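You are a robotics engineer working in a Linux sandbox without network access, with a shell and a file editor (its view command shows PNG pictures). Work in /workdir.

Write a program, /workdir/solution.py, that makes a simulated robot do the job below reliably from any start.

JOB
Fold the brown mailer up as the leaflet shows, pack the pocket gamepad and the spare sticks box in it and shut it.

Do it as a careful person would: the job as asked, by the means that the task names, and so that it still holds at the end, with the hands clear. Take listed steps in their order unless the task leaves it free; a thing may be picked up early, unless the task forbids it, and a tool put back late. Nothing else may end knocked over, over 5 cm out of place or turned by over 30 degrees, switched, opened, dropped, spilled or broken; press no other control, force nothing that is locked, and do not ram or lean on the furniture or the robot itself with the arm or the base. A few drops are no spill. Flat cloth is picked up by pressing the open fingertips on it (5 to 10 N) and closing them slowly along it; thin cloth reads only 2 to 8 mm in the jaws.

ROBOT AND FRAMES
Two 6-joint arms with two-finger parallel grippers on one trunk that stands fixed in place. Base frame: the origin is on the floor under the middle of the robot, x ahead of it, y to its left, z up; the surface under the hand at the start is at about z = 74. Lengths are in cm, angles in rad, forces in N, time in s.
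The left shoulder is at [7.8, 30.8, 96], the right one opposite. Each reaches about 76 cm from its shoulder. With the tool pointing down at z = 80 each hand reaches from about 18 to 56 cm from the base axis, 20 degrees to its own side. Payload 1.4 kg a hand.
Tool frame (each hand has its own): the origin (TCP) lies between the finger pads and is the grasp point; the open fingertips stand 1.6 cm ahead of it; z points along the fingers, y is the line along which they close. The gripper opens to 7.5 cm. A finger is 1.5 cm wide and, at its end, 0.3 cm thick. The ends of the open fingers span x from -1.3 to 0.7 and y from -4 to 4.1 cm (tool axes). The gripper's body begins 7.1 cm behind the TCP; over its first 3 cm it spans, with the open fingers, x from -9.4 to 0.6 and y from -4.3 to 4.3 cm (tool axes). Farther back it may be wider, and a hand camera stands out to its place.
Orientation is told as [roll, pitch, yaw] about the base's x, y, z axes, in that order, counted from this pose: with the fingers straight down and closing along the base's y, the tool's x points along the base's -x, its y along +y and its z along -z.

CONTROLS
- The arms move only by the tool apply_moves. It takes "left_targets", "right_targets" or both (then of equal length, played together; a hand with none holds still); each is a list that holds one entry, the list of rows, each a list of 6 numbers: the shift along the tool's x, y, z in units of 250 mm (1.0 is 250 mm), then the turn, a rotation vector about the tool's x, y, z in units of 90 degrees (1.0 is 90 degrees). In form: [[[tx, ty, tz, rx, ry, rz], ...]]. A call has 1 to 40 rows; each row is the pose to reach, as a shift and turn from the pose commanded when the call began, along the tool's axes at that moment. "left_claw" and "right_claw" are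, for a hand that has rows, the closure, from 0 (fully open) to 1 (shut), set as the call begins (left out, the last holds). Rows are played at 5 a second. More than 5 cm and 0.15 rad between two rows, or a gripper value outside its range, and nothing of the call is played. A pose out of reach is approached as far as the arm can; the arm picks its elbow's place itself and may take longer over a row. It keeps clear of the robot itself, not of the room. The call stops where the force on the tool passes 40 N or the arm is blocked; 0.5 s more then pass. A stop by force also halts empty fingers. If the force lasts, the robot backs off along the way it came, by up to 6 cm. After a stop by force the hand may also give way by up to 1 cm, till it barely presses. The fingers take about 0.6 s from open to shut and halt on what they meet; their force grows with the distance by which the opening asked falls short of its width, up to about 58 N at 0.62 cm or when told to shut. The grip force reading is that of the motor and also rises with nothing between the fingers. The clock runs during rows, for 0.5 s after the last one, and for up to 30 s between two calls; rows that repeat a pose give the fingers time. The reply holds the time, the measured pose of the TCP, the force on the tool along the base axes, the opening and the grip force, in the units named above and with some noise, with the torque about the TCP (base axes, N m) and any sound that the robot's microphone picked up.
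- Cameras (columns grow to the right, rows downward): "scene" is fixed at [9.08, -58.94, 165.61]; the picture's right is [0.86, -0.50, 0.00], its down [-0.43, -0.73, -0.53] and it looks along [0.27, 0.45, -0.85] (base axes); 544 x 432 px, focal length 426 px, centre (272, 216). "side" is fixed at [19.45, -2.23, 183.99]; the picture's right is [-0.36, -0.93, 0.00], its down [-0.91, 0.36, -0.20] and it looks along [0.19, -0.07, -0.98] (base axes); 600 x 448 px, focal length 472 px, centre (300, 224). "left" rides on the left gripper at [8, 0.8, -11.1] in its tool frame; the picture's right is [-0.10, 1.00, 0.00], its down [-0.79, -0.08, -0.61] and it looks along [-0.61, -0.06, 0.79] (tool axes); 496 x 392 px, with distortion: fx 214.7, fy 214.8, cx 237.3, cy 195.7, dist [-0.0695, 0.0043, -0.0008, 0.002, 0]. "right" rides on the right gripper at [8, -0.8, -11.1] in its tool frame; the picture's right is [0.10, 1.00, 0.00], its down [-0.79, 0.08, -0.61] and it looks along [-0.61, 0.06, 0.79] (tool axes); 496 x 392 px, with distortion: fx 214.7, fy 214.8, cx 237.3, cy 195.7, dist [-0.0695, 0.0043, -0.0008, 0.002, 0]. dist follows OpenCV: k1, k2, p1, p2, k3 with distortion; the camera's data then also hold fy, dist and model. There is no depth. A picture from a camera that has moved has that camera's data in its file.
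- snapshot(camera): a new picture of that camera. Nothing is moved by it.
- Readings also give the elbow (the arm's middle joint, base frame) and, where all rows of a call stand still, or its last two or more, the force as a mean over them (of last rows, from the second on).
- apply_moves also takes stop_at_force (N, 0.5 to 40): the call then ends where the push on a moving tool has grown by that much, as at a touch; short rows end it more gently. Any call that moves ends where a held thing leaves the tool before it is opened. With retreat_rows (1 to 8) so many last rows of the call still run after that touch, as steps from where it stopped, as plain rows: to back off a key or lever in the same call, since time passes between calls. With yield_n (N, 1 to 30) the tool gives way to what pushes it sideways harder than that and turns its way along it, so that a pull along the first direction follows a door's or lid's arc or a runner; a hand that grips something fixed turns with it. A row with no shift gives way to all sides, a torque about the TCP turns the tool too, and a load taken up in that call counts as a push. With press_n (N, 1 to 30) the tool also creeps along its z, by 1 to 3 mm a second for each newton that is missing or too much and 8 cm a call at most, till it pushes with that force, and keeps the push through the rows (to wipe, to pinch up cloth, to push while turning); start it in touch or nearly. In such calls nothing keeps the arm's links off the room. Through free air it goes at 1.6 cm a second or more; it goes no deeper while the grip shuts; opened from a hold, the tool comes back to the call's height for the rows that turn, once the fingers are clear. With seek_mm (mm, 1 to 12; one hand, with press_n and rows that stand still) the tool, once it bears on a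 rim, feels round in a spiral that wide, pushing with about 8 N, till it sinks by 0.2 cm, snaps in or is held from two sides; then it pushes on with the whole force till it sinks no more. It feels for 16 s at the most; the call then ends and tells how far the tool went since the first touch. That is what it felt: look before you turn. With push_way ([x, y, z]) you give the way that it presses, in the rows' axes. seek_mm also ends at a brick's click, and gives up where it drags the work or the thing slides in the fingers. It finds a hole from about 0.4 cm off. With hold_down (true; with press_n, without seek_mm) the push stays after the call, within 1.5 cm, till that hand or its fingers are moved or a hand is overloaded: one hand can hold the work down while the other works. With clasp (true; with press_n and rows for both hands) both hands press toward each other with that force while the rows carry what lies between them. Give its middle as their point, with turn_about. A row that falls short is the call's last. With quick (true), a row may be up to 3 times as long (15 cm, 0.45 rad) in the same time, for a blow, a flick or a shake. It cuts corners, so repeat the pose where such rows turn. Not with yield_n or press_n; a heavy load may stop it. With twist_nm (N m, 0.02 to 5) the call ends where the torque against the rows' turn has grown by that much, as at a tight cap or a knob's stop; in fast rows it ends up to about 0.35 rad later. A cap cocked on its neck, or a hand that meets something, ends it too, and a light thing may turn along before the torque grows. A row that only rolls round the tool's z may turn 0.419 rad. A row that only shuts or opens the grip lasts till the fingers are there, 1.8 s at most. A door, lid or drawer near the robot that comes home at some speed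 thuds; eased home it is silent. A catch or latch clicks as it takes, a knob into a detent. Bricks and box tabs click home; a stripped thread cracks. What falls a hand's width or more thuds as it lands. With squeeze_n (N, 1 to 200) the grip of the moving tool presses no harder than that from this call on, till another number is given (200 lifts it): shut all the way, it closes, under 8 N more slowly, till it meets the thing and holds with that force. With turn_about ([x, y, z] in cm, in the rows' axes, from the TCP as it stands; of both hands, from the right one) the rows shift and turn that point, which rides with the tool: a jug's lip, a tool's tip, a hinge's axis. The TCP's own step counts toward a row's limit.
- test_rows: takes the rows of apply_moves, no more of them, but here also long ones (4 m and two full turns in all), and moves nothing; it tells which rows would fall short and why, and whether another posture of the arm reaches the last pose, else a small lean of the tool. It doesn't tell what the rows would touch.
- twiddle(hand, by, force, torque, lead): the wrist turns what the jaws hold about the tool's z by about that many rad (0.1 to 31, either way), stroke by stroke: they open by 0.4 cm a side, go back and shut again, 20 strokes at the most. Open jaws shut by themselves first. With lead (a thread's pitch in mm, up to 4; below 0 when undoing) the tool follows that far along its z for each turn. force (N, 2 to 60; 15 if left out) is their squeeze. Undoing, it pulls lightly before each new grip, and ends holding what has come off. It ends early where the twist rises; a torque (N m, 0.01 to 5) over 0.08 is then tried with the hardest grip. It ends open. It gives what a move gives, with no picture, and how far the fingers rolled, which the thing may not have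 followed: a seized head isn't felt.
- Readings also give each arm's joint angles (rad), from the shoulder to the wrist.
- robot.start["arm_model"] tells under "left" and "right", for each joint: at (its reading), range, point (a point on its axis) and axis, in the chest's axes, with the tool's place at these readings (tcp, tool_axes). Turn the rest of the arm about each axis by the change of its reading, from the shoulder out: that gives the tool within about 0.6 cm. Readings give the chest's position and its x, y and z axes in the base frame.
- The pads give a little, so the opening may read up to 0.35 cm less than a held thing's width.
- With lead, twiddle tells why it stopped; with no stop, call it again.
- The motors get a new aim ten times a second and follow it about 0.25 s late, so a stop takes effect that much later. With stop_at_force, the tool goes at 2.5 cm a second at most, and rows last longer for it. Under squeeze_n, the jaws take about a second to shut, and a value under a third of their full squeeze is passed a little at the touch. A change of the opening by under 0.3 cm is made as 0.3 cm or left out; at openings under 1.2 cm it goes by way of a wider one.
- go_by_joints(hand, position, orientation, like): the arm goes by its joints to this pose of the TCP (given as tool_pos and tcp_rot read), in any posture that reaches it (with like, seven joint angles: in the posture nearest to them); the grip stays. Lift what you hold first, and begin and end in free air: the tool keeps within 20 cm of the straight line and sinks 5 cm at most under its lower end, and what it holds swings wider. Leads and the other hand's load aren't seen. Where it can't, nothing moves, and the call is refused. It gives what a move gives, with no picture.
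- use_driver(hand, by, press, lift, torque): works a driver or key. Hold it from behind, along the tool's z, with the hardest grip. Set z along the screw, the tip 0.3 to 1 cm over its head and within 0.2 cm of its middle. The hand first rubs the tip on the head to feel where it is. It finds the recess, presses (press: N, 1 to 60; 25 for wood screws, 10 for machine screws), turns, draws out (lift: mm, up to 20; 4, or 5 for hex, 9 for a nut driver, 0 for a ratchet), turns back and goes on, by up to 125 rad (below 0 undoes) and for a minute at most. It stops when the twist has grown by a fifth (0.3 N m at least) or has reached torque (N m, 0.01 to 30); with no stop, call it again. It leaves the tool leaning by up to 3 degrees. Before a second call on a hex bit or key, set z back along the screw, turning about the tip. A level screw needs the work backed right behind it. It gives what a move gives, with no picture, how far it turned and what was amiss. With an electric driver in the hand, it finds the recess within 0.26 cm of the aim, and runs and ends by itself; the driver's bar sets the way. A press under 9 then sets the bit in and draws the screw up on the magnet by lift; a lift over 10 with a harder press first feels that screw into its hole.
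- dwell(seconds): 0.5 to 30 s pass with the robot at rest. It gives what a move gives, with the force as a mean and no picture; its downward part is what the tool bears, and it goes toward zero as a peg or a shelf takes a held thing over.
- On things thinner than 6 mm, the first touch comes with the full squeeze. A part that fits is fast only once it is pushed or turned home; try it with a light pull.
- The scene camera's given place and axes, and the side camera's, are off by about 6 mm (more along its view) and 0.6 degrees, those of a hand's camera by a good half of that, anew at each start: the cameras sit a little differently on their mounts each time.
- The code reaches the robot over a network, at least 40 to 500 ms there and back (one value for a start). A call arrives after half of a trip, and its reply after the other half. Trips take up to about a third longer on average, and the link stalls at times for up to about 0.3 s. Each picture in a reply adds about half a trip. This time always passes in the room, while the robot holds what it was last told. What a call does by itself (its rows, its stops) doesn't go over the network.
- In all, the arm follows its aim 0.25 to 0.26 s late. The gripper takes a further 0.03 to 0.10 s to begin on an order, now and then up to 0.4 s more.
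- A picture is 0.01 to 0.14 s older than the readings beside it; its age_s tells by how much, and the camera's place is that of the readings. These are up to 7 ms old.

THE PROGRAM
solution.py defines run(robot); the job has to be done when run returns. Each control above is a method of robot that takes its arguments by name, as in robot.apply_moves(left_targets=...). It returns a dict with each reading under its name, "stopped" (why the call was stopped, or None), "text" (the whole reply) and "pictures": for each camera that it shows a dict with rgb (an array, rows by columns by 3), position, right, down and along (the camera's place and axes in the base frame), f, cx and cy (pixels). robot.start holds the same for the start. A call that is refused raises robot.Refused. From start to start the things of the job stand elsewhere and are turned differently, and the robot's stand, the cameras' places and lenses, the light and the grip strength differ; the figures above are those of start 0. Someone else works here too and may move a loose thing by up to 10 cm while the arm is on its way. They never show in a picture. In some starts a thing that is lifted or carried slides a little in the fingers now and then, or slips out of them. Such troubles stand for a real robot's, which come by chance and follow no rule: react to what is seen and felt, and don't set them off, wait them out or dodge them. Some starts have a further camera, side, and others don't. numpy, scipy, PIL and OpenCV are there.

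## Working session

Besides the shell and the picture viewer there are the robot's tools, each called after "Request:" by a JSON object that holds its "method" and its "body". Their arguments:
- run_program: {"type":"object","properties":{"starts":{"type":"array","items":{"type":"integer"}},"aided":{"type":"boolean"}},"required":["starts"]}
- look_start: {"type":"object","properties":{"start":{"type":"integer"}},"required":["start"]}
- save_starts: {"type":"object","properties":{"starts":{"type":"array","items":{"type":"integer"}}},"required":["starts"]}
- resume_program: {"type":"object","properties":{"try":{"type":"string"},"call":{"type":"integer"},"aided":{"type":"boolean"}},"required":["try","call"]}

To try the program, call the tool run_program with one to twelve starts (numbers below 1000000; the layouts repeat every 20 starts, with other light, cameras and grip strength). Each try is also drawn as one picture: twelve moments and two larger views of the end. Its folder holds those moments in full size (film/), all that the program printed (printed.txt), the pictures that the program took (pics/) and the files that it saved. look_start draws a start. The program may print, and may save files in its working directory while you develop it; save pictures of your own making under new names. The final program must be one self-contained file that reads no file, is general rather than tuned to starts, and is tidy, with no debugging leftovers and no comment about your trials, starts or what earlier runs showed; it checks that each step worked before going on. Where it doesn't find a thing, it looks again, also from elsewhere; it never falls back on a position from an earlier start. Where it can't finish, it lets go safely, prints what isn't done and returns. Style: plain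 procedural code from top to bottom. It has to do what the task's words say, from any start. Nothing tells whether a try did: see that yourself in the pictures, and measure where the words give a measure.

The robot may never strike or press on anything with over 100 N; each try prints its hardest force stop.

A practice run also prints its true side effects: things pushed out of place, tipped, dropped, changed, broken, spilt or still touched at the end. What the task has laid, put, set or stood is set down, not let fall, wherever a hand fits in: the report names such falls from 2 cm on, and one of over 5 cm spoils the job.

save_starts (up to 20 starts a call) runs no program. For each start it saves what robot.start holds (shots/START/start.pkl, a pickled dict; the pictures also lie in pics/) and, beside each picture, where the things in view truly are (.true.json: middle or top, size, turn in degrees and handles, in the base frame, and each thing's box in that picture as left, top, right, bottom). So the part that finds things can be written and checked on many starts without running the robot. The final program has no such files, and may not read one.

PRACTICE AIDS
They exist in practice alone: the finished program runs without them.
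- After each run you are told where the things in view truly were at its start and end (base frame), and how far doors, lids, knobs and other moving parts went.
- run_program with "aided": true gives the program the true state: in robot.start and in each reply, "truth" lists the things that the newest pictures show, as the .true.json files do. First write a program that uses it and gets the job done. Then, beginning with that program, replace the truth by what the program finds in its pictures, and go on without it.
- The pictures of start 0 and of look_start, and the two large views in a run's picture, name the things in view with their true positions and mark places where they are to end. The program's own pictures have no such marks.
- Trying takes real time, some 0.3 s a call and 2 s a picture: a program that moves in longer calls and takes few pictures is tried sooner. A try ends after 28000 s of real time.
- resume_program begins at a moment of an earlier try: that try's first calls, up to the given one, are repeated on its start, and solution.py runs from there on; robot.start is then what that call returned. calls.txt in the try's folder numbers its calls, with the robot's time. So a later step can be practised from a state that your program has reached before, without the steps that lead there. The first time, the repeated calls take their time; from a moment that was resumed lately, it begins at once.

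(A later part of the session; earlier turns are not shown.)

Request:
{"method": "run_program", "body": {"starts": [3,5,6,8,11,14,17,19,0,16,2,9], "aided": true}}

```text
start 3: the program ran to its end; ended at 322 s after 176 calls; force stops 0; side effects: none; picture: runs/068_start3/film.png
truly, at the start (base frame, cm): brown mailer middle [32.8, -2.6, 74.1], turned -99.0 degrees; pocket gamepad middle [52.0, 27.9, 74.8], turned 0.0 degrees; brown mailer inside top [33.2, -2.6, 74.3], turned -99.0 degrees; spare sticks box middle [52.6, -31.2, 75.0], turned -73.0 degrees; brown mailer left outer wall middle [34.9, 10.3, 74.1], turned to -0.0 degrees (shut 90.0, open 0.0); brown mailer left wall top middle [35.5, 13.7, 74.1], turned to 0.0 degrees (shut 90.0, open 0.0); brown mailer left front ear middle [26.2, 10.7, 74.1], turned to -0.0 degrees (shut 90.0, open 0.0); brown mailer left inner wall middle [36.0, 17.1, 74.1], turned to 0.0 degrees (shut 90.0, open 0.0); brown mailer left back ear middle [43.3, 7.9, 74.1], turned to 0.0 degrees (shut 90.0, open 0.0); brown mailer front wall middle [24.1, -1.2, 74.1], turned to 0.0 degrees (shut 90.0, open 0.0); battery cell middle [51.3, -49.4, 74.9], turned -90.0 degrees; brown mailer back wall middle [41.5, -4.0, 74.1], turned to -0.0 degrees (shut 90.0, open 0.0); battery cell middle [55.3, -49.4, 74.9], turned -90.0 degrees; brown mailer left lid wing middle [51.8, 5.5, 74.1], turned to 0.0 degrees (shut 90.0, open 0.0); lower shell middle [53.0, -67.0, 75.8], turned -90.0 degrees; inner parts tray middle [56.5, -49.4, 74.4], turned -90.0 degrees
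truly, at the end (base frame, cm): brown mailer middle [41.1, -3.8, 77.3], turned -91.0 degrees; pocket gamepad middle [52.0, 27.9, 74.8], turned 0.0 degrees; brown mailer inside top [41.5, -3.8, 77.2], turned -91.0 degrees; spare sticks box middle [52.6, -31.2, 75.0], turned -73.0 degrees; brown mailer right inner wall middle [40.7, -23.7, 77.4], turned to -0.0 degrees (shut 90.0, open 0.0); brown mailer left inner wall middle [41.6, 16.1, 77.4], turned to 0.0 degrees (shut 90.0, open 0.0); brown mailer right front ear middle [33.7, -15.6, 82.2], turned to 0.3 degrees (shut 90.0, open 0.0); brown mailer right wall top middle [40.8, -20.2, 77.4], turned to 0.2 degrees (shut 90.0, open 0.0); brown mailer left front ear middle [34.2, 8.4, 82.2], turned to 0.3 degrees (shut 90.0, open 0.0); brown mailer left wall top middle [41.5, 12.7, 77.4], turned to 0.3 degrees (shut 90.0, open 0.0); brown mailer right outer wall middle [40.8, -16.8, 77.4], turned to 0.3 degrees (shut 90.0, open 0.0); brown mailer left outer wall middle [41.4, 9.2, 77.3], turned to 0.1 degrees (shut 90.0, open 0.0); brown mailer right back ear middle [48.5, -15.9, 74.2], turned to -0.5 degrees (shut 90.0, open 0.0); brown mailer left back ear middle [49.1, 8.1, 74.2], turned to -0.5 degrees (shut 90.0, open 0.0); brown mailer front wall middle [33.8, -3.6, 82.2], turned to 0.2 degrees (shut 90.0, open 0.0); brown mailer right lid wing middle [57.4, -15.2, 74.3], turned to -0.9 degrees (shut 90.0, open 0.0)
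truly, parts that move: brown mailer left outer wall turns from 90 (shut) to 0 (open) degrees: -0 at the start, -0.1 to 1.3 on the way, 0.1 at the end; brown mailer left wall top turns from 90 (shut) to 0 (open) degrees: 0 at the start, 0 to 0.5 on the way, 0.3 at the end; brown mailer left front ear turns from 90 (shut) to 0 (open) degrees: -0 at the start, -0 to 0.7 on the way, 0.3 at the end; brown mailer left inner wall turns from 90 (shut) to 0 (open) degrees: 0 at the start, 0 to 0.1 on the way, 0 at the end; brown mailer left back ear turns from 90 (shut) to 0 (open) degrees: 0 at the start, -2.8 to 0.1 on the way, -0.5 at the end; brown mailer front wall turns from 90 (shut) to 0 (open) degrees: 0 at the start, 0 to 0.2 on the way, 0.2 at the end; brown mailer back wall turns from 90 (shut) to 0 (open) degrees: -0 at the start, -0 to 87.8 on the way, 33.9 at the end; brown mailer left lid wing turns from 90 (shut) to 0 (open) degrees: 0 at the start, 0 to 0 on the way, 0 at the end
The job isn't done: couldn't bring the mailer within reach

start 5: the program ran to its end; ended at 155 s after 130 calls; force stops 0; side effects: none; picture: runs/068_start5/film.png
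truly, at the start (base frame, cm): brown mailer middle [34.6, -3.9, 74.1], turned -81.0 degrees; pocket gamepad middle [52.9, 24.1, 74.8], turned 139.0 degrees; brown mailer inside top [35.0, -3.8, 74.3], turned -81.0 degrees; spare sticks box middle [51.3, -30.2, 75.0], turned -90.0 degrees; battery cell middle [51.3, -49.4, 74.9], turned -90.0 degrees; brown mailer left inner wall middle [31.7, 15.8, 74.1], turned to 0.0 degrees (shut 90.0, open 0.0); brown mailer right inner wall middle [37.6, -23.6, 74.1], turned to 0.0 degrees (shut 90.0, open 0.0); battery cell middle [55.3, -49.4, 74.9], turned -90.0 degrees; brown mailer left wall top middle [32.2, 12.4, 74.1], turned to 0.0 degrees (shut 90.0, open 0.0); brown mailer right wall top middle [37.1, -20.2, 74.1], turned to 0.0 degrees (shut 90.0, open 0.0); inner parts tray middle [56.5, -49.4, 74.4], turned -90.0 degrees; brown mailer right front ear middle [27.8, -17.0, 74.1], turned to -0.0 degrees (shut 90.0, open 0.0); lower shell middle [53.0, -67.0, 75.8], turned -90.0 degrees; speaker middle [58.7, -49.4, 74.9], turned -90.0 degrees; brown mailer right outer wall middle [36.6, -16.7, 74.1], turned to -0.0 degrees (shut 90.0, open 0.0); brown mailer left outer wall middle [32.7, 9.0, 74.1], turned to -0.0 degrees (shut 90.0, open 0.0)
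truly, at the end (base frame, cm): brown mailer middle [22.9, -1.6, 74.2], turned -67.0 degrees; pocket gamepad middle [52.9, 24.1, 74.8], turned 139.0 degrees; brown mailer inside top [23.3, -1.4, 74.3], turned -67.0 degrees; spare sticks box middle [51.3, -30.2, 75.0], turned -90.0 degrees; brown mailer right inner wall middle [30.8, -19.9, 74.2], turned to -0.0 degrees (shut 90.0, open 0.0); brown mailer left lid wing middle [34.5, 15.5, 74.2], turned to 0.2 degrees (shut 90.0, open 0.0); brown mailer left back ear middle [26.1, 12.9, 74.2], turned to 0.0 degrees (shut 90.0, open 0.0); brown mailer right wall top middle [29.5, -16.7, 74.2], turned to 0.5 degrees (shut 90.0, open 0.0); brown mailer right outer wall middle [28.1, -13.5, 74.2], turned to -0.0 degrees (shut 90.0, open 0.0); brown mailer left inner wall middle [15.0, 16.7, 74.2], turned to 0.0 degrees (shut 90.0, open 0.0); brown mailer left wall top middle [16.3, 13.5, 74.2], turned to 0.3 degrees (shut 90.0, open 0.0); brown mailer right back ear middle [35.6, -9.1, 74.2], turned to 0.2 degrees (shut 90.0, open 0.0); brown mailer left outer wall middle [17.7, 10.3, 74.2], turned to 0.0 degrees (shut 90.0, open 0.0); brown mailer right front ear middle [19.7, -16.0, 74.2], turned to 0.1 degrees (shut 90.0, open 0.0); brown mailer lid middle [38.9, 5.4, 74.2], turned to 0.0 degrees (shut 90.0, open 0.0); brown mailer back wall middle [31.0, 1.9, 74.2], turned to -0.0 degrees (shut 90.0, open 0.0)
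truly, parts that move: brown mailer left inner wall turns from 90 (shut) to 0 (open) degrees: 0 at the start, 0 to 0 on the way, 0 at the end; brown mailer right inner wall turns from 90 (shut) to 0 (open) degrees: 0 at the start, 0 to 0 on the way, -0 at the end; brown mailer left wall top turns from 90 (shut) to 0 (open) degrees: 0 at the start, 0 to 0.5 on the way, 0.3 at the end; brown mailer right wall top turns from 90 (shut) to 0 (open) degrees: 0 at the start, 0 to 0.5 on the way, 0.5 at the end; brown mailer right front ear turns from 90 (shut) to 0 (open) degrees: -0 at the start, -0 to 0.1 on the way, 0.1 at the end; brown mailer right outer wall turns from 90 (shut) to 0 (open) degrees: -0 at the start, -0 to -0 on the way, -0 at the end; brown mailer left outer wall turns from 90 (shut) to 0 (open) degrees: -0 at the start, -0 to -0 on the way, 0 at the end; brown mailer left front ear turns from 90 (shut) to 0 (open) degrees: -0 at the start, -0 to 0.2 on the way, 0.2 at the end
bring the mailer within reach: out of reach, approached as far as the arm can: row 2 (row 2: the arm would meet the robot's body; short by 1.0 cm and 0.0 rad); trying again
bring the mailer within reach: out of reach, approached as far as the arm can: row 2 (row 2: the arm would meet the robot's body; short by 1.1 cm and 0.0 rad); trying again
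bring the mailer within reach: out of reach, approached as far as the arm can: row 3 (row 3: the arm would meet the robot's body; short by 1.5 cm and 0.0 rad); trying again
bring the mailer within reach: out of reach, approached as far as the arm can: row 2 (row 2: the arm would meet the robot's body; short by 1.2 cm and 0.0 rad); trying again
bring the mailer within reach: out of reach, approached as far as the arm can: row 2 (row 2: the arm would meet the robot's body; short by 1.2 cm and 0.0 rad); trying again
The job isn't done: couldn't bring the mailer within reach

start 6: the program ran to its end; ended at 184 s after 133 calls; force stops 0; side effects: none; picture: runs/068_start6/film.png
truly, at the start (base frame, cm): brown mailer middle [35.6, -0.5, 74.1], turned -103.0 degrees; pocket gamepad middle [49.4, 23.7, 74.8], turned -87.0 degrees; brown mailer inside top [36.0, -0.6, 74.3], turned -103.0 degrees; spare sticks box middle [54.7, -34.4, 75.0], turned -104.0 degrees; battery cell middle [51.3, -49.4, 74.9], turned -90.0 degrees; battery cell middle [55.3, -49.4, 74.9], turned -90.0 degrees; lower shell middle [53.0, -67.0, 75.8], turned -90.0 degrees; inner parts tray middle [56.5, -49.4, 74.4], turned -90.0 degrees; speaker middle [58.7, -49.4, 74.9], turned -90.0 degrees; rumble motor middle [62.1, -52.0, 75.4], turned -90.0 degrees; rumble motor middle [62.1, -46.8, 75.4], turned -90.0 degrees; brown mailer left inner wall middle [40.0, 18.9, 74.1], turned to 0.0 degrees (shut 90.0, open 0.0); direction pad middle [51.7, -81.9, 75.4], turned -90.0 degrees; brown mailer left wall top middle [39.2, 15.6, 74.1], turned to 0.0 degrees (shut 90.0, open 0.0); brown mailer left front ear middle [29.8, 13.2, 74.1], turned to -0.0 degrees (shut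 90.0, open 0.0); brown mailer right inner wall middle [31.1, -19.9, 74.1], turned to 0.0 degrees (shut 90.0, open 0.0)
truly, at the end (base frame, cm): brown mailer middle [20.6, -5.6, 74.2], turned -121.0 degrees; pocket gamepad middle [49.4, 23.7, 74.8], turned -87.0 degrees; brown mailer inside top [20.9, -5.8, 74.3], turned -121.0 degrees; spare sticks box middle [54.7, -34.4, 75.0], turned -104.0 degrees; brown mailer right lid wing middle [30.0, -23.9, 74.2], turned to 0.2 degrees (shut 90.0, open 0.0); brown mailer left inner wall middle [30.7, 11.6, 74.2], turned to 0.0 degrees (shut 90.0, open 0.0); brown mailer right back ear middle [21.9, -20.3, 74.2], turned to 0.0 degrees (shut 90.0, open 0.0); brown mailer left wall top middle [29.0, 8.6, 74.2], turned to 0.6 degrees (shut 90.0, open 0.0); brown mailer left outer wall middle [27.2, 5.6, 74.2], turned to -0.0 degrees (shut 90.0, open 0.0); brown mailer lid middle [35.6, -14.4, 74.2], turned to 0.0 degrees (shut 90.0, open 0.0); brown mailer left back ear middle [34.1, 0.4, 74.2], turned to 0.2 degrees (shut 90.0, open 0.0); brown mailer tuck flap middle [42.7, -18.6, 74.2], turned to 0.0 degrees (shut 90.0, open 0.0); brown mailer back wall middle [28.2, -10.0, 74.2], turned to -0.0 degrees (shut 90.0, open 0.0); brown mailer left front ear middle [19.2, 9.2, 74.2], turned to 0.0 degrees (shut 90.0, open 0.0); brown mailer right wall top middle [12.2, -19.8, 74.2], turned to 0.3 degrees (shut 90.0, open 0.0); brown mailer right outer wall middle [14.0, -16.8, 74.2], turned to 0.0 degrees (shut 90.0, open 0.0)
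truly, parts that move: brown mailer left inner wall turns from 90 (shut) to 0 (open) degrees: 0 at the start, 0 to 0 on the way, 0 at the end; brown mailer left wall top turns from 90 (shut) to 0 (open) degrees: 0 at the start, 0 to 0.6 on the way, 0.6 at the end; brown mailer left front ear turns from 90 (shut) to 0 (open) degrees: -0 at the start, -0 to -0 on the way, 0 at the end; brown mailer right inner wall turns from 90 (shut) to 0 (open) degrees: 0 at the start, 0 to 0.1 on the way, 0.1 at the end; brown mailer left outer wall turns from 90 (shut) to 0 (open) degrees: -0 at the start, -0.1 to -0 on the way, -0 at the end; brown mailer front wall turns from 90 (shut) to 0 (open) degrees: 0 at the start, 0 to 0 on the way, 0 at the end; brown mailer left back ear turns from 90 (shut) to 0 (open) degrees: 0 at the start, 0 to 0.2 on the way, 0.2 at the end; brown mailer back wall turns from 90 (shut) to 0 (open) degrees: -0 at the start, -0 to -0 on the way, -0 at the end
bring the mailer within reach: out of reach, approached as far as the arm can: row 17 (row 17: the arm would meet the robot's body; short by 2.9 cm and 0.017 rad); trying again
bring the mailer within reach: out of reach, approached as far as the arm can: row 17 (row 17: the arm would meet the robot's body; short by 3.0 cm and 0.017 rad); trying again
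bring the mailer within reach: out of reach, approached as far as the arm can: row 17 (row 17: the arm would meet the robot's body; short by 3.2 cm and 0.017 rad); trying again
bring the mailer within reach: out of reach, approached as far as the arm can: row 17 (row 17: the arm would meet the robot's body; short by 3.1 cm and 0.017 rad); trying again
bring the mailer within reach: out of reach, approached as far as the arm can: row 17 (row 17: the arm would meet the robot's body; short by 2.9 cm and 0.017 rad); trying again
The job isn't done: couldn't bring the mailer within reach

start 8: the program ran to its end; ended at 273 s after 163 calls; force stops 0; side effects: none; picture: runs/068_start8/film.png
truly, at the start (base frame, cm): brown mailer middle [30.5, -8.3, 74.1], turned -78.0 degrees; pocket gamepad middle [45.3, 20.2, 74.8], turned 141.0 degrees; brown mailer inside top [30.9, -8.3, 74.3], turned -78.0 degrees; spare sticks box middle [45.1, -37.2, 75.0], turned -70.0 degrees; battery cell middle [46.3, -54.4, 74.9], turned -90.0 degrees; brown mailer left inner wall middle [26.2, 11.1, 74.1], turned to 0.0 degrees (shut 90.0, open 0.0); brown mailer right inner wall middle [34.8, -27.8, 74.1], turned to 0.0 degrees (shut 90.0, open 0.0); battery cell middle [50.3, -54.4, 74.9], turned -90.0 degrees; brown mailer left wall top middle [27.0, 7.8, 74.1], turned to 0.0 degrees (shut 90.0, open 0.0); brown mailer right wall top middle [34.0, -24.4, 74.1], turned to 0.0 degrees (shut 90.0, open 0.0); brown mailer right front ear middle [24.6, -21.9, 74.1], turned to -0.0 degrees (shut 90.0, open 0.0); inner parts tray middle [51.5, -54.4, 74.4], turned -90.0 degrees; speaker middle [53.7, -54.4, 74.9], turned -90.0 degrees; duster middle [60.5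, 20.7, 76.1], its own corners [[57.4, 17.1, 74.1], [64.0, 11.8, 74.1], [55.4, 15.6, 74.1], [67.3, 24.4, 74.1]], 18% lying open; brown mailer right outer wall middle [33.3, -21.0, 74.1], turned to -0.0 degrees (shut 90.0, open 0.0); brown mailer left back ear middle [36.4, 5.2, 74.1], turned to 0.0 degrees (shut 90.0, open 0.0)
truly, at the end (base frame, cm): brown mailer middle [23.2, -4.7, 74.2], turned -107.0 degrees; pocket gamepad middle [48.3, 22.4, 74.8], turned 142.0 degrees; brown mailer inside top [23.6, -4.8, 74.3], turned -107.0 degrees; spare sticks box middle [45.1, -37.2, 75.0], turned -70.0 degrees; brown mailer left inner wall middle [28.9, 14.3, 74.2], turned to 0.1 degrees (shut 90.0, open 0.0); brown mailer right back ear middle [28.1, -18.7, 74.2], turned to 0.2 degrees (shut 90.0, open 0.0); brown mailer left wall top middle [28.0, 11.1, 74.2], turned to 0.3 degrees (shut 90.0, open 0.0); brown mailer right lid wing middle [36.8, -20.3, 74.2], turned to 0.1 degrees (shut 90.0, open 0.0); brown mailer right inner wall middle [17.5, -23.8, 74.2], turned to 0.2 degrees (shut 90.0, open 0.0); brown mailer right wall top middle [18.5, -20.5, 74.2], turned to 0.2 degrees (shut 90.0, open 0.0); brown mailer left outer wall middle [27.0, 7.7, 74.2], turned to 0.0 degrees (shut 90.0, open 0.0); brown mailer left back ear middle [35.0, 4.3, 74.2], turned to 0.3 degrees (shut 90.0, open 0.0); brown mailer right outer wall middle [19.5, -17.2, 74.2], turned to 0.0 degrees (shut 90.0, open 0.0); brown mailer left lid wing middle [43.1, 0.8, 74.2], turned to 0.1 degrees (shut 90.0, open 0.0); brown mailer left front ear middle [18.4, 9.2, 74.2], turned to 0.2 degrees (shut 90.0, open 0.0); brown mailer back wall middle [31.7, -7.3, 74.2], turned to -0.0 degrees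 (shut 90.0, open 0.0)
truly, parts that move: brown mailer left inner wall turns from 90 (shut) to 0 (open) degrees: 0 at the start, 0 to 0.1 on the way, 0.1 at the end; brown mailer right inner wall turns from 90 (shut) to 0 (open) degrees: 0 at the start, 0 to 0.4 on the way, 0.2 at the end; brown mailer left wall top turns from 90 (shut) to 0 (open) degrees: 0 at the start, 0 to 0.9 on the way, 0.3 at the end; brown mailer right wall top turns from 90 (shut) to 0 (open) degrees: 0 at the start, -0.3 to 0.7 on the way, 0.2 at the end; brown mailer right front ear turns from 90 (shut) to 0 (open) degrees: -0 at the start, -0 to 0.1 on the way, 0.1 at the end; brown mailer right outer wall turns from 90 (shut) to 0 (open) degrees: -0 at the start, -0.1 to -0 on the way, 0 at the end; brown mailer left back ear turns from 90 (shut) to 0 (open) degrees: 0 at the start, 0 to 0.3 on the way, 0.3 at the end; brown mailer left outer wall turns from 90 (shut) to 0 (open) degrees: -0 at the start, -0 to -0 on the way, 0 at the end
The job isn't done: couldn't bring the mailer within reach

start 11: the program ran to its end; ended at 278 s after 163 calls; force stops 0; side effects: none; picture: runs/068_start11/film.png
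truly, at the start (base frame, cm): brown mailer middle [29.2, -4.8, 74.1], turned -117.0 degrees; pocket gamepad middle [46.8, 22.1, 74.8], turned 4.0 degrees; brown mailer inside top [29.5, -5.0, 74.3], turned -117.0 degrees; spare sticks box middle [45.8, -38.5, 75.0], turned -86.0 degrees; battery cell middle [46.3, -54.4, 74.9], turned -90.0 degrees; battery cell middle [50.3, -54.4, 74.9], turned -90.0 degrees; inner parts tray middle [51.5, -54.4, 74.4], turned -90.0 degrees; lower shell middle [48.0, -72.0, 75.8], turned -90.0 degrees; speaker middle [53.7, -54.4, 74.9], turned -90.0 degrees; rumble motor middle [57.1, -57.0, 75.4], turned -90.0 degrees; rumble motor middle [57.1, -51.8, 75.4], turned -90.0 degrees; brown mailer left inner wall middle [38.2, 12.9, 74.1], turned to 0.0 degrees (shut 90.0, open 0.0); brown mailer left front ear middle [26.9, 9.8, 74.1], turned to -0.0 degrees (shut 90.0, open 0.0); direction pad middle [46.7, -86.9, 75.4], turned -90.0 degrees; brown mailer left wall top middle [36.7, 9.8, 74.1], turned to 0.0 degrees (shut 90.0, open 0.0); brown mailer right inner wall middle [20.1, -22.6, 74.1], turned to 0.0 degrees (shut 90.0, open 0.0)
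truly, at the end (base frame, cm): brown mailer middle [26.2, -4.9, 74.2], turned -106.0 degrees; pocket gamepad middle [47.5, 24.1, 74.8], turned 0.0 degrees; brown mailer inside top [26.6, -5.0, 74.3], turned -106.0 degrees; spare sticks box middle [45.8, -38.5, 75.0], turned -86.0 degrees; brown mailer left inner wall middle [31.7, 14.2, 74.2], turned to 0.0 degrees (shut 90.0, open 0.0); brown mailer right inner wall middle [20.7, -24.1, 74.2], turned to 0.0 degrees (shut 90.0, open 0.0); brown mailer left wall top middle [30.8, 10.9, 74.2], turned to 0.4 degrees (shut 90.0, open 0.0); brown mailer right back ear middle [31.2, -18.9, 74.2], turned to 0.0 degrees (shut 90.0, open 0.0); brown mailer right wall top middle [21.6, -20.8, 74.2], turned to 0.3 degrees (shut 90.0, open 0.0); brown mailer right outer wall middle [22.6, -17.4, 74.2], turned to 0.1 degrees (shut 90.0, open 0.0); brown mailer left outer wall middle [29.8, 7.6, 74.2], turned to 0.0 degrees (shut 90.0, open 0.0); brown mailer right lid wing middle [39.9, -20.4, 74.2], turned to 0.1 degrees (shut 90.0, open 0.0); brown mailer left back ear middle [37.9, 4.2, 74.2], turned to 0.2 degrees (shut 90.0, open 0.0); brown mailer left front ear middle [21.2, 9.0, 74.2], turned to 0.1 degrees (shut 90.0, open 0.0); brown mailer right front ear middle [14.6, -14.0, 74.2], turned to 0.1 degrees (shut 90.0, open 0.0); brown mailer left lid wing middle [46.1, 0.8, 74.2], turned to 0.2 degrees (shut 90.0, open 0.0)
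truly, parts that move: brown mailer left inner wall turns from 90 (shut) to 0 (open) degrees: 0 at the start, 0 to 0 on the way, 0 at the end; brown mailer left front ear turns from 90 (shut) to 0 (open) degrees: -0 at the start, -0 to 0.1 on the way, 0.1 at the end; brown mailer left wall top turns from 90 (shut) to 0 (open) degrees: 0 at the start, 0 to 0.5 on the way, 0.4 at the end; brown mailer right inner wall turns from 90 (shut) to 0 (open) degrees: 0 at the start, 0 to 0 on the way, 0 at the end; brown mailer left outer wall turns from 90 (shut) to 0 (open) degrees: -0 at the start, -0.1 to 0.1 on the way, 0 at the end; brown mailer left back ear turns from 90 (shut) to 0 (open) degrees: 0 at the start, 0 to 0.2 on the way, 0.2 at the end; brown mailer front wall turns from 90 (shut) to 0 (open) degrees: 0 at the start, 0 to 0 on the way, -0 at the end; brown mailer back wall turns from 90 (shut) to 0 (open) degrees: -0 at the start, -0 to 0.1 on the way, -0 at the end
The job isn't done: couldn't bring the mailer within reach

start 14: the program ran to its end; ended at 323 s after 200 calls; force stops 1, the hardest at 40 N; side effects: none; picture: runs/068_start14/film.png
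truly, at the start (base frame, cm): brown mailer middle [32.4, 6.5, 74.1], turned -100.0 degrees; pocket gamepad middle [48.9, 26.4, 74.8], turned -73.0 degrees; brown mailer inside top [32.8, 6.5, 74.3], turned -100.0 degrees; spare sticks box middle [49.4, -21.7, 75.0], turned -83.0 degrees; battery cell middle [46.3, -44.4, 74.9], turned -90.0 degrees; battery cell middle [50.3, -44.4, 74.9], turned -90.0 degrees; inner parts tray middle [51.5, -44.4, 74.4], turned -90.0 degrees; speaker middle [53.7, -44.4, 74.9], turned -90.0 degrees; lower shell middle [48.1, -62.0, 75.8], turned -90.0 degrees; rumble motor middle [57.1, -41.8, 75.4], turned -90.0 degrees; rumble motor middle [57.1, -47.0, 75.4], turned -90.0 degrees; brown mailer left inner wall middle [35.7, 26.2, 74.1], turned to 0.0 degrees (shut 90.0, open 0.0); brown mailer right inner wall middle [29.1, -13.1, 74.1], turned to 0.0 degrees (shut 90.0, open 0.0); brown mailer left wall top middle [35.1, 22.8, 74.1], turned to 0.0 degrees (shut 90.0, open 0.0); brown mailer right wall top middle [29.7, -9.7, 74.1], turned to 0.0 degrees (shut 90.0, open 0.0); brown mailer left front ear middle [25.8, 19.8, 74.1], turned to -0.0 degrees (shut 90.0, open 0.0)
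truly, at the end (base frame, cm): brown mailer middle [36.7, -1.0, 76.6], turned -91.0 degrees; pocket gamepad middle [48.9, 26.4, 74.8], turned -73.0 degrees; brown mailer inside top [37.1, -1.0, 76.5], turned -91.0 degrees; spare sticks box middle [50.2, -24.3, 75.0], turned -80.0 degrees; brown mailer left inner wall middle [37.0, 18.9, 76.6], turned to 0.0 degrees (shut 90.0, open 0.0); brown mailer right inner wall middle [36.4, -20.9, 76.6], turned to 0.1 degrees (shut 90.0, open 0.0); brown mailer left wall top middle [36.9, 15.4, 76.6], turned to 0.3 degrees (shut 90.0, open 0.0); brown mailer right wall top middle [36.4, -17.5, 76.6], turned to 0.3 degrees (shut 90.0, open 0.0); brown mailer right front ear middle [28.8, -12.9, 80.5], turned to 0.4 degrees (shut 90.0, open 0.0); brown mailer left front ear middle [29.1, 11.1, 80.5], turned to 0.3 degrees (shut 90.0, open 0.0); brown mailer right outer wall middle [36.5, -14.0, 76.6], turned to 0.1 degrees (shut 90.0, open 0.0); brown mailer left outer wall middle [36.8, 12.0, 76.6], turned to 0.0 degrees (shut 90.0, open 0.0); brown mailer left back ear middle [45.0, 10.8, 74.2], turned to 0.1 degrees (shut 90.0, open 0.0); brown mailer right back ear middle [44.6, -13.1, 74.2], turned to 0.1 degrees (shut 90.0, open 0.0); brown mailer front wall middle [28.9, -0.9, 80.6], turned to 6.1 degrees (shut 90.0, open 0.0); brown mailer left lid wing middle [53.8, 9.7, 74.5], turned to 0.0 degrees (shut 90.0, open 0.0)
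truly, parts that move: brown mailer left inner wall turns from 90 (shut) to 0 (open) degrees: 0 at the start, 0 to 0.1 on the way, 0 at the end; brown mailer right inner wall turns from 90 (shut) to 0 (open) degrees: 0 at the start, 0 to 0.1 on the way, 0.1 at the end; brown mailer left wall top turns from 90 (shut) to 0 (open) degrees: 0 at the start, 0 to 1.2 on the way, 0.3 at the end; brown mailer right wall top turns from 90 (shut) to 0 (open) degrees: 0 at the start, 0 to 0.8 on the way, 0.3 at the end; brown mailer left front ear turns from 90 (shut) to 0 (open) degrees: -0 at the start, -0 to 0.5 on the way, 0.3 at the end; brown mailer right outer wall turns from 90 (shut) to 0 (open) degrees: -0 at the start, -0.1 to 3.8 on the way, 0.1 at the end; brown mailer right back ear turns from 90 (shut) to 0 (open) degrees: 0 at the start, -2.8 to 13.1 on the way, 0.1 at the end; brown mailer right front ear turns from 90 (shut) to 0 (open) degrees: -0 at the start, -0 to 1.5 on the way, 0.4 at the end
bring the mailer within reach: stopped in row 5 (left hand): the force on the tool passed its limit at 40 N (the readings are from after the stop); the commanded pose is now the measured one; trying again
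The job isn't done: couldn't bring the mailer within reach

start 17: the program ran to its end; ended at 424 s after 235 calls; force stops 0; side effects: none; picture: runs/068_start17/film.png
truly, at the start (base frame, cm): brown mailer middle [28.5, 13.4, 74.1], turned -89.0 degrees; pocket gamepad middle [48.2, 31.8, 74.8], turned 142.0 degrees; brown mailer inside top [28.9, 13.4, 74.3], turned -89.0 degrees; spare sticks box middle [47.9, -12.1, 75.0], turned -92.0 degrees; brown mailer left inner wall middle [28.2, 33.4, 74.1], turned to 0.0 degrees (shut 90.0, open 0.0); brown mailer left back ear middle [37.0, 25.6, 74.1], turned to 0.0 degrees (shut 90.0, open 0.0); brown mailer left wall top middle [28.3, 29.9, 74.1], turned to 0.0 degrees (shut 90.0, open 0.0); brown mailer left outer wall middle [28.3, 26.4, 74.1], turned to -0.0 degrees (shut 90.0, open 0.0); brown mailer left lid wing middle [45.8, 24.7, 74.1], turned to 0.0 degrees (shut 90.0, open 0.0); battery cell middle [46.3, -34.4, 74.9], turned -90.0 degrees; brown mailer left front ear middle [19.7, 25.3, 74.1], turned to -0.0 degrees (shut 90.0, open 0.0); battery cell middle [50.3, -34.4, 74.9], turned -90.0 degrees; brown mailer back wall middle [37.3, 13.6, 74.1], turned to -0.0 degrees (shut 90.0, open 0.0); lower shell middle [48.0, -52.0, 75.8], turned -90.0 degrees; inner parts tray middle [51.5, -34.4, 74.4], turned -90.0 degrees; brown mailer lid middle [46.0, 13.7, 74.1], turned to -0.0 degrees (shut 90.0, open 0.0)
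truly, at the end (base frame, cm): brown mailer middle [28.7, 4.7, 76.9], turned -83.0 degrees; pocket gamepad middle [50.1, 34.2, 74.8], turned 134.0 degrees; brown mailer inside top [29.1, 4.8, 76.9], turned -83.0 degrees; spare sticks box middle [50.6, -18.9, 75.0], turned -99.0 degrees; brown mailer left inner wall middle [26.3, 24.5, 77.1], turned to 0.0 degrees (shut 90.0, open 0.0); brown mailer right inner wall middle [31.2, -15.0, 76.9], turned to 0.0 degrees (shut 90.0, open 0.0); brown mailer left wall top middle [26.7, 21.1, 77.0], turned to 0.3 degrees (shut 90.0, open 0.0); brown mailer right wall top middle [30.8, -11.6, 76.9], turned to 0.3 degrees (shut 90.0, open 0.0); brown mailer left outer wall middle [27.1, 17.6, 77.0], turned to 1.0 degrees (shut 90.0, open 0.0); brown mailer right outer wall middle [30.4, -8.2, 76.9], turned to -0.0 degrees (shut 90.0, open 0.0); brown mailer right front ear middle [22.7, -8.1, 81.1], turned to 0.4 degrees (shut 90.0, open 0.0); brown mailer left front ear middle [19.7, 15.7, 81.1], turned to 0.3 degrees (shut 90.0, open 0.0); brown mailer left back ear middle [35.1, 17.6, 74.2], turned to 0.9 degrees (shut 90.0, open 0.0); brown mailer right back ear middle [38.1, -6.2, 74.2], turned to -0.1 degrees (shut 90.0, open 0.0); brown mailer left lid wing middle [43.9, 17.8, 74.6], turned to 0.0 degrees (shut 90.0, open 0.0); brown mailer right lid wing middle [46.7, -4.1, 74.6], turned to 0.1 degrees (shut 90.0, open 0.0)
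truly, parts that move: brown mailer left inner wall turns from 90 (shut) to 0 (open) degrees: 0 at the start, 0 to 0.2 on the way, 0 at the end; brown mailer left back ear turns from 90 (shut) to 0 (open) degrees: 0 at the start, -2.4 to 1.3 on the way, 0.9 at the end; brown mailer left wall top turns from 90 (shut) to 0 (open) degrees: 0 at the start, 0 to 0.6 on the way, 0.3 at the end; brown mailer left outer wall turns from 90 (shut) to 0 (open) degrees: -0 at the start, -0 to 3.1 on the way, 1 at the end; brown mailer left lid wing turns from 90 (shut) to 0 (open) degrees: 0 at the start, 0 to 0.1 on the way, 0 at the end; brown mailer left front ear turns from 90 (shut) to 0 (open) degrees: -0 at the start, -0 to 1.3 on the way, 0.3 at the end; brown mailer back wall turns from 90 (shut) to 0 (open) degrees: -0 at the start, -0 to 83.6 on the way, 20.7 at the end; brown mailer lid turns from 90 (shut) to 0 (open) degrees: -0 at the start, -1.4 to 21 on the way, 6.7 at the end
move the gamepad out of the way: stopped in row 1 (left hand): the held thing left the tool; the commanded pose is now the measured one; trying again
stage 3 bring the mailer within reach took 2
lift the back wall: stopped in row 19 (left hand): the arm was blocked (hand on something outside); the commanded pose is now the measured one; trying again
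The job isn't done: couldn't bring the mailer within reach

start 19: the program ran to its end; ended at 246 s after 156 calls; force stops 0; side effects: none; picture: runs/068_start19/film.png
truly, at the start (base frame, cm): brown mailer middle [33.3, 7.1, 74.1], turned -84.0 degrees; pocket gamepad middle [50.5, 32.4, 74.8], turned -11.0 degrees; brown mailer inside top [33.7, 7.1, 74.3], turned -84.0 degrees; spare sticks box middle [51.0, -17.7, 75.0], turned -86.0 degrees; battery cell middle [51.3, -39.4, 74.9], turned -90.0 degrees; battery cell middle [55.3, -39.4, 74.9], turned -90.0 degrees; inner parts tray middle [56.5, -39.4, 74.4], turned -90.0 degrees; lower shell middle [53.1, -57.0, 75.8], turned -90.0 degrees; speaker middle [58.7, -39.4, 74.9], turned -90.0 degrees; brown mailer left inner wall middle [31.3, 26.9, 74.1], turned to 0.0 degrees (shut 90.0, open 0.0); brown mailer right inner wall middle [35.3, -12.7, 74.1], turned to 0.0 degrees (shut 90.0, open 0.0); rumble motor middle [62.1, -42.0, 75.4], turned -90.0 degrees; rumble motor middle [62.1, -36.8, 75.4], turned -90.0 degrees; brown mailer left wall top middle [31.6, 23.5, 74.1], turned to 0.0 degrees (shut 90.0, open 0.0); brown mailer right wall top middle [34.9, -9.3, 74.1], turned to 0.0 degrees (shut 90.0, open 0.0); brown mailer right front ear middle [25.9, -5.7, 74.1], turned to -0.0 degrees (shut 90.0, open 0.0)
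truly, at the end (base frame, cm): brown mailer middle [25.3, 0.8, 74.2], turned -62.0 degrees; pocket gamepad middle [50.5, 32.4, 74.8], turned -11.0 degrees; brown mailer inside top [25.6, 1.0, 74.3], turned -62.0 degrees; spare sticks box middle [50.9, -21.2, 75.0], turned -85.0 degrees; brown mailer right inner wall middle [34.7, -16.7, 74.2], turned to 0.0 degrees (shut 90.0, open 0.0); brown mailer left back ear middle [27.2, 15.5, 74.2], turned to 0.2 degrees (shut 90.0, open 0.0); brown mailer left lid wing middle [35.5, 18.8, 74.2], turned to 0.1 degrees (shut 90.0, open 0.0); brown mailer right wall top middle [33.1, -13.7, 74.2], turned to 0.3 degrees (shut 90.0, open 0.0); brown mailer right outer wall middle [31.4, -10.6, 74.1], turned to -0.0 degrees (shut 90.0, open 0.0); brown mailer left inner wall middle [15.9, 18.4, 74.2], turned to -0.0 degrees (shut 90.0, open 0.0); brown mailer left wall top middle [17.5, 15.4, 74.2], turned to 0.2 degrees (shut 90.0, open 0.0); brown mailer left outer wall middle [19.1, 12.3, 74.2], turned to 0.0 degrees (shut 90.0, open 0.0); brown mailer right front ear middle [23.3, -13.8, 74.2], turned to 0.2 degrees (shut 90.0, open 0.0); brown mailer right back ear middle [38.6, -5.6, 74.2], turned to 0.1 degrees (shut 90.0, open 0.0); brown mailer lid middle [40.7, 9.1, 74.1], turned to -0.0 degrees (shut 90.0, open 0.0); brown mailer back wall middle [33.1, 5.0, 74.2], turned to 0.0 degrees (shut 90.0, open 0.0)
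truly, parts that move: brown mailer left inner wall turns from 90 (shut) to 0 (open) degrees: 0 at the start, 0 to 0 on the way, -0 at the end; brown mailer right inner wall turns from 90 (shut) to 0 (open) degrees: 0 at the start, 0 to 0.1 on the way, 0 at the end; brown mailer left wall top turns from 90 (shut) to 0 (open) degrees: 0 at the start, 0 to 0.4 on the way, 0.2 at the end; brown mailer right wall top turns from 90 (shut) to 0 (open) degrees: 0 at the start, 0 to 0.4 on the way, 0.3 at the end; brown mailer right front ear turns from 90 (shut) to 0 (open) degrees: -0 at the start, -0 to 0.2 on the way, 0.2 at the end; brown mailer right outer wall turns from 90 (shut) to 0 (open) degrees: -0 at the start, -0 to 0.2 on the way, -0 at the end; brown mailer right back ear turns from 90 (shut) to 0 (open) degrees: 0 at the start, 0 to 0.2 on the way, 0.1 at the end; brown mailer front wall turns from 90 (shut) to 0 (open) degrees: 0 at the start, 0 to 0 on the way, 0 at the end
bring the mailer within reach: out of reach, approached as far as the arm can: row 3 (row 3: the arm would meet the robot's body; short by 0.4 cm and 0.0 rad); trying again
bring the mailer within reach: out of reach, approached as far as the arm can: row 3 (row 3: the arm would meet the robot's body; short by 0.4 cm and 0.0 rad); trying again
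bring the mailer within reach: out of reach, approached as far as the arm can: row 1 (row 1: the arm would meet the robot's body; short by 1.3 cm and 0.017 rad); trying again
The job isn't done: couldn't bring the mailer within reach

start 0: the program ran to its end; ended at 203 s after 150 calls; force stops 0; side effects: none; picture: runs/068_start0/film.png
truly, at the start (base frame, cm): brown mailer middle [34.0, -6.4, 74.1], turned -78.0 degrees; pocket gamepad middle [46.7, 14.8, 74.8], turned -161.0 degrees; brown mailer inside top [34.4, -6.3, 74.3], turned -78.0 degrees; spare sticks box middle [49.3, -37.7, 75.0], turned -107.0 degrees; battery cell middle [46.3, -54.4, 74.9], turned -90.0 degrees; battery cell middle [50.3, -54.4, 74.9], turned -90.0 degrees; inner parts tray middle [51.5, -54.4, 74.4], turned -90.0 degrees; lower shell middle [48.0, -72.0, 75.8], turned -90.0 degrees; speaker middle [53.7, -54.4, 74.9], turned -90.0 degrees; brown mailer left inner wall middle [29.9, 13.1, 74.1], turned to 0.0 degrees (shut 90.0, open 0.0); rumble motor middle [57.1, -57.0, 75.4], turned -90.0 degrees; rumble motor middle [57.1, -51.8, 75.4], turned -90.0 degrees; brown mailer left wall top middle [30.6, 9.7, 74.1], turned to 0.0 degrees (shut 90.0, open 0.0); brown mailer right inner wall middle [38.1, -25.9, 74.1], turned to 0.0 degrees (shut 90.0, open 0.0); brown mailer left outer wall middle [31.3, 6.3, 74.1], turned to -0.0 degrees (shut 90.0, open 0.0); direction pad middle [46.7, -86.9, 75.4], turned -90.0 degrees
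truly, at the end (base frame, cm): brown mailer middle [21.9, -2.2, 74.2], turned -75.0 degrees; pocket gamepad middle [47.0, 24.0, 74.8], turned -176.0 degrees; brown mailer inside top [22.3, -2.1, 74.3], turned -75.0 degrees; spare sticks box middle [49.3, -37.7, 75.0], turned -107.0 degrees; brown mailer left back ear middle [27.1, 11.7, 74.1], turned to -0.0 degrees (shut 90.0, open 0.0); brown mailer right inner wall middle [27.1, -21.4, 74.2], turned to -0.0 degrees (shut 90.0, open 0.0); brown mailer left lid wing middle [35.9, 13.0, 74.2], turned to 0.2 degrees (shut 90.0, open 0.0); brown mailer right wall top middle [26.2, -18.1, 74.2], turned to 0.5 degrees (shut 90.0, open 0.0); brown mailer left inner wall middle [16.7, 17.0, 74.2], turned to 0.0 degrees (shut 90.0, open 0.0); brown mailer left wall top middle [17.6, 13.7, 74.2], turned to 0.3 degrees (shut 90.0, open 0.0); brown mailer right back ear middle [33.4, -11.5, 74.2], turned to 0.1 degrees (shut 90.0, open 0.0); brown mailer left outer wall middle [18.5, 10.4, 74.2], turned to 0.0 degrees (shut 90.0, open 0.0); brown mailer right outer wall middle [25.3, -14.7, 74.1], turned to -0.0 degrees (shut 90.0, open 0.0); brown mailer right lid wing middle [41.7, -8.2, 74.2], turned to 0.1 degrees (shut 90.0, open 0.0); brown mailer back wall middle [30.4, 0.1, 74.1], turned to 0.0 degrees (shut 90.0, open 0.0); brown mailer lid middle [38.7, 2.4, 74.2], turned to 0.0 degrees (shut 90.0, open 0.0)
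truly, parts that move: brown mailer left inner wall turns from 90 (shut) to 0 (open) degrees: 0 at the start, 0 to 0 on the way, 0 at the end; brown mailer left wall top turns from 90 (shut) to 0 (open) degrees: 0 at the start, 0 to 0.7 on the way, 0.3 at the end; brown mailer right inner wall turns from 90 (shut) to 0 (open) degrees: 0 at the start, 0 to 0 on the way, -0 at the end; brown mailer left outer wall turns from 90 (shut) to 0 (open) degrees: -0 at the start, -0 to -0 on the way, 0 at the end; brown mailer left back ear turns from 90 (shut) to 0 (open) degrees: 0 at the start, 0 to 0.1 on the way, -0 at the end; brown mailer left front ear turns from 90 (shut) to 0 (open) degrees: -0 at the start, -0 to 0.1 on the way, 0.1 at the end; brown mailer left lid wing turns from 90 (shut) to 0 (open) degrees: 0 at the start, -0.1 to 0.2 on the way, 0.2 at the end; brown mailer back wall turns from 90 (shut) to 0 (open) degrees: -0 at the start, -0 to -0 on the way, 0 at the end
bring the mailer within reach: out of reach, approached as far as the arm can: row 2 (row 2: the arm would meet the robot's body; short by 0.9 cm and 0.0 rad); trying again
bring the mailer within reach: out of reach, approached as far as the arm can: row 2 (row 2: the arm would meet the robot's body; short by 0.8 cm and 0.0 rad); trying again
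bring the mailer within reach: out of reach, approached as far as the arm can: row 2 (row 2: the arm would meet the robot's body; short by 1.0 cm and 0.0 rad); trying again
bring the mailer within reach: out of reach, approached as far as the arm can: row 2 (row 2: the arm would meet the robot's body; short by 0.8 cm and 0.0 rad); trying again
bring the mailer within reach: out of reach, approached as far as the arm can: row 2 (row 2: the arm would meet the robot's body; short by 1.0 cm and 0.0 rad); trying again
The job isn't done: couldn't bring the mailer within reach

start 16: the program ran to its end; ended at 158 s after 134 calls; force stops 0; side effects: none; picture: runs/068_start16/film.png
truly, at the start (base frame, cm): brown mailer middle [42.1, 11.4, 74.1], turned -109.0 degrees; pocket gamepad middle [57.1, 39.0, 74.8], turned -34.0 degrees; brown mailer inside top [42.5, 11.3, 74.3], turned -109.0 degrees; spare sticks box middle [58.4, -20.0, 75.0], turned -87.0 degrees; battery cell middle [56.3, -39.4, 74.9], turned -90.0 degrees; battery cell middle [60.3, -39.4, 74.9], turned -90.0 degrees; brown mailer left front ear middle [37.9, 25.6, 74.1], turned to -0.0 degrees (shut 90.0, open 0.0); inner parts tray middle [61.5, -39.4, 74.4], turned -90.0 degrees; lower shell middle [58.1, -57.0, 75.8], turned -90.0 degrees; speaker middle [63.7, -39.4, 74.9], turned -90.0 degrees; brown mailer right inner wall middle [35.5, -7.4, 74.1], turned to 0.0 degrees (shut 90.0, open 0.0); brown mailer left inner wall middle [48.7, 30.2, 74.1], turned to 0.0 degrees (shut 90.0, open 0.0); brown mailer left wall top middle [47.6, 27.0, 74.1], turned to 0.0 degrees (shut 90.0, open 0.0); rumble motor middle [67.1, -42.0, 75.4], turned -90.0 degrees; brown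 mailer left outer wall middle [46.4, 23.7, 74.1], turned to -0.0 degrees (shut 90.0, open 0.0); rumble motor middle [67.1, -36.8, 75.4], turned -90.0 degrees
truly, at the end (base frame, cm): brown mailer middle [24.3, 0.5, 74.1], turned -110.0 degrees; pocket gamepad middle [57.1, 39.0, 74.8], turned -34.0 degrees; brown mailer inside top [24.7, 0.4, 74.3], turned -110.0 degrees; spare sticks box middle [58.4, -20.0, 75.0], turned -87.0 degrees; brown mailer left inner wall middle [31.1, 19.2, 74.2], turned to -0.0 degrees (shut 90.0, open 0.0); brown mailer right back ear middle [28.3, -13.7, 74.2], turned to 0.0 degrees (shut 90.0, open 0.0); brown mailer left wall top middle [30.0, 16.0, 74.2], turned to 0.4 degrees (shut 90.0, open 0.0); brown mailer right lid wing middle [36.9, -15.8, 74.2], turned to 0.2 degrees (shut 90.0, open 0.0); brown mailer right inner wall middle [17.4, -18.2, 74.2], turned to -0.0 degrees (shut 90.0, open 0.0); brown mailer left outer wall middle [28.8, 12.7, 74.1], turned to -0.0 degrees (shut 90.0, open 0.0); brown mailer right wall top middle [18.6, -14.9, 74.2], turned to 0.3 degrees (shut 90.0, open 0.0); brown mailer right outer wall middle [19.8, -11.7, 74.2], turned to 0.1 degrees (shut 90.0, open 0.0); brown mailer left back ear middle [36.5, 8.8, 74.2], turned to 0.1 degrees (shut 90.0, open 0.0); brown mailer left front ear middle [20.3, 14.8, 74.2], turned to 0.1 degrees (shut 90.0, open 0.0); brown mailer left lid wing middle [44.5, 4.9, 74.2], turned to 0.1 degrees (shut 90.0, open 0.0); brown mailer back wall middle [32.6, -2.5, 74.1], turned to -0.0 degrees (shut 90.0, open 0.0)
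truly, parts that move: brown mailer left front ear turns from 90 (shut) to 0 (open) degrees: -0 at the start, -0 to 0.1 on the way, 0.1 at the end; brown mailer right inner wall turns from 90 (shut) to 0 (open) degrees: 0 at the start, 0 to 0 on the way, -0 at the end; brown mailer left inner wall turns from 90 (shut) to 0 (open) degrees: 0 at the start, 0 to 0 on the way, -0 at the end; brown mailer left wall top turns from 90 (shut) to 0 (open) degrees: 0 at the start, 0 to 0.5 on the way, 0.4 at the end; brown mailer left outer wall turns from 90 (shut) to 0 (open) degrees: -0 at the start, -0 to -0 on the way, -0 at the end; brown mailer right wall top turns from 90 (shut) to 0 (open) degrees: 0 at the start, 0 to 0.5 on the way, 0.3 at the end; brown mailer right outer wall turns from 90 (shut) to 0 (open) degrees: -0 at the start, -0.1 to 0.1 on the way, 0.1 at the end; brown mailer right front ear turns from 90 (shut) to 0 (open) degrees: -0 at the start, -0 to 0.1 on the way, 0.1 at the end
bring the mailer within reach: out of reach, approached as far as the arm can: row 3 (row 3: the arm would meet the robot's body; short by 0.5 cm and 0.0 rad); trying again
bring the mailer within reach: out of reach, approached as far as the arm can: row 3 (row 3: the arm would meet the robot's body; short by 0.6 cm and 0.0 rad); trying again
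bring the mailer within reach: out of reach, approached as far as the arm can: row 3 (row 3: the arm would meet the robot's body; short by 0.5 cm and 0.0 rad); trying again
bring the mailer within reach: out of reach, approached as far as the arm can: row 3 (row 3: the arm would meet the robot's body; short by 0.5 cm and 0.0 rad); trying again
bring the mailer within reach: out of reach, approached as far as the arm can: row 3 (row 3: the arm would meet the robot's body; short by 0.7 cm and 0.0 rad); trying again
The job isn't done: couldn't bring the mailer within reach

start 2: the program ran to its end; ended at 272 s after 172 calls; force stops 0; side effects: none; picture: runs/068_start2/film.png
truly, at the start (base frame, cm): brown mailer middle [27.3, 9.7, 74.1], turned -103.0 degrees; pocket gamepad middle [41.6, 34.6, 74.8], turned 82.0 degrees; brown mailer inside top [27.6, 9.6, 74.3], turned -103.0 degrees; spare sticks box middle [40.7, -21.1, 75.0], turned -69.0 degrees; brown mailer right outer wall middle [24.4, -3.0, 74.1], turned to -0.0 degrees (shut 90.0, open 0.0); brown mailer right wall top middle [23.7, -6.4, 74.1], turned to 0.0 degrees (shut 90.0, open 0.0); brown mailer right back ear middle [33.1, -3.9, 74.1], turned to 0.0 degrees (shut 90.0, open 0.0); brown mailer right inner wall middle [22.9, -9.7, 74.1], turned to 0.0 degrees (shut 90.0, open 0.0); brown mailer left wall top middle [30.8, 25.8, 74.1], turned to 0.0 degrees (shut 90.0, open 0.0); brown mailer left inner wall middle [31.6, 29.1, 74.1], turned to 0.0 degrees (shut 90.0, open 0.0); brown mailer left outer wall middle [30.1, 22.4, 74.1], turned to -0.0 degrees (shut 90.0, open 0.0); brown mailer right front ear middle [16.2, -0.1, 74.1], turned to -0.0 degrees (shut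 90.0, open 0.0); brown mailer back wall middle [35.9, 7.8, 74.1], turned to -0.0 degrees (shut 90.0, open 0.0); brown mailer left front ear middle [21.4, 23.3, 74.1], turned to -0.0 degrees (shut 90.0, open 0.0); brown mailer right lid wing middle [41.9, -4.8, 74.1], turned to 0.0 degrees (shut 90.0, open 0.0); brown mailer left back ear middle [38.3, 19.5, 74.1], turned to 0.0 degrees (shut 90.0, open 0.0)
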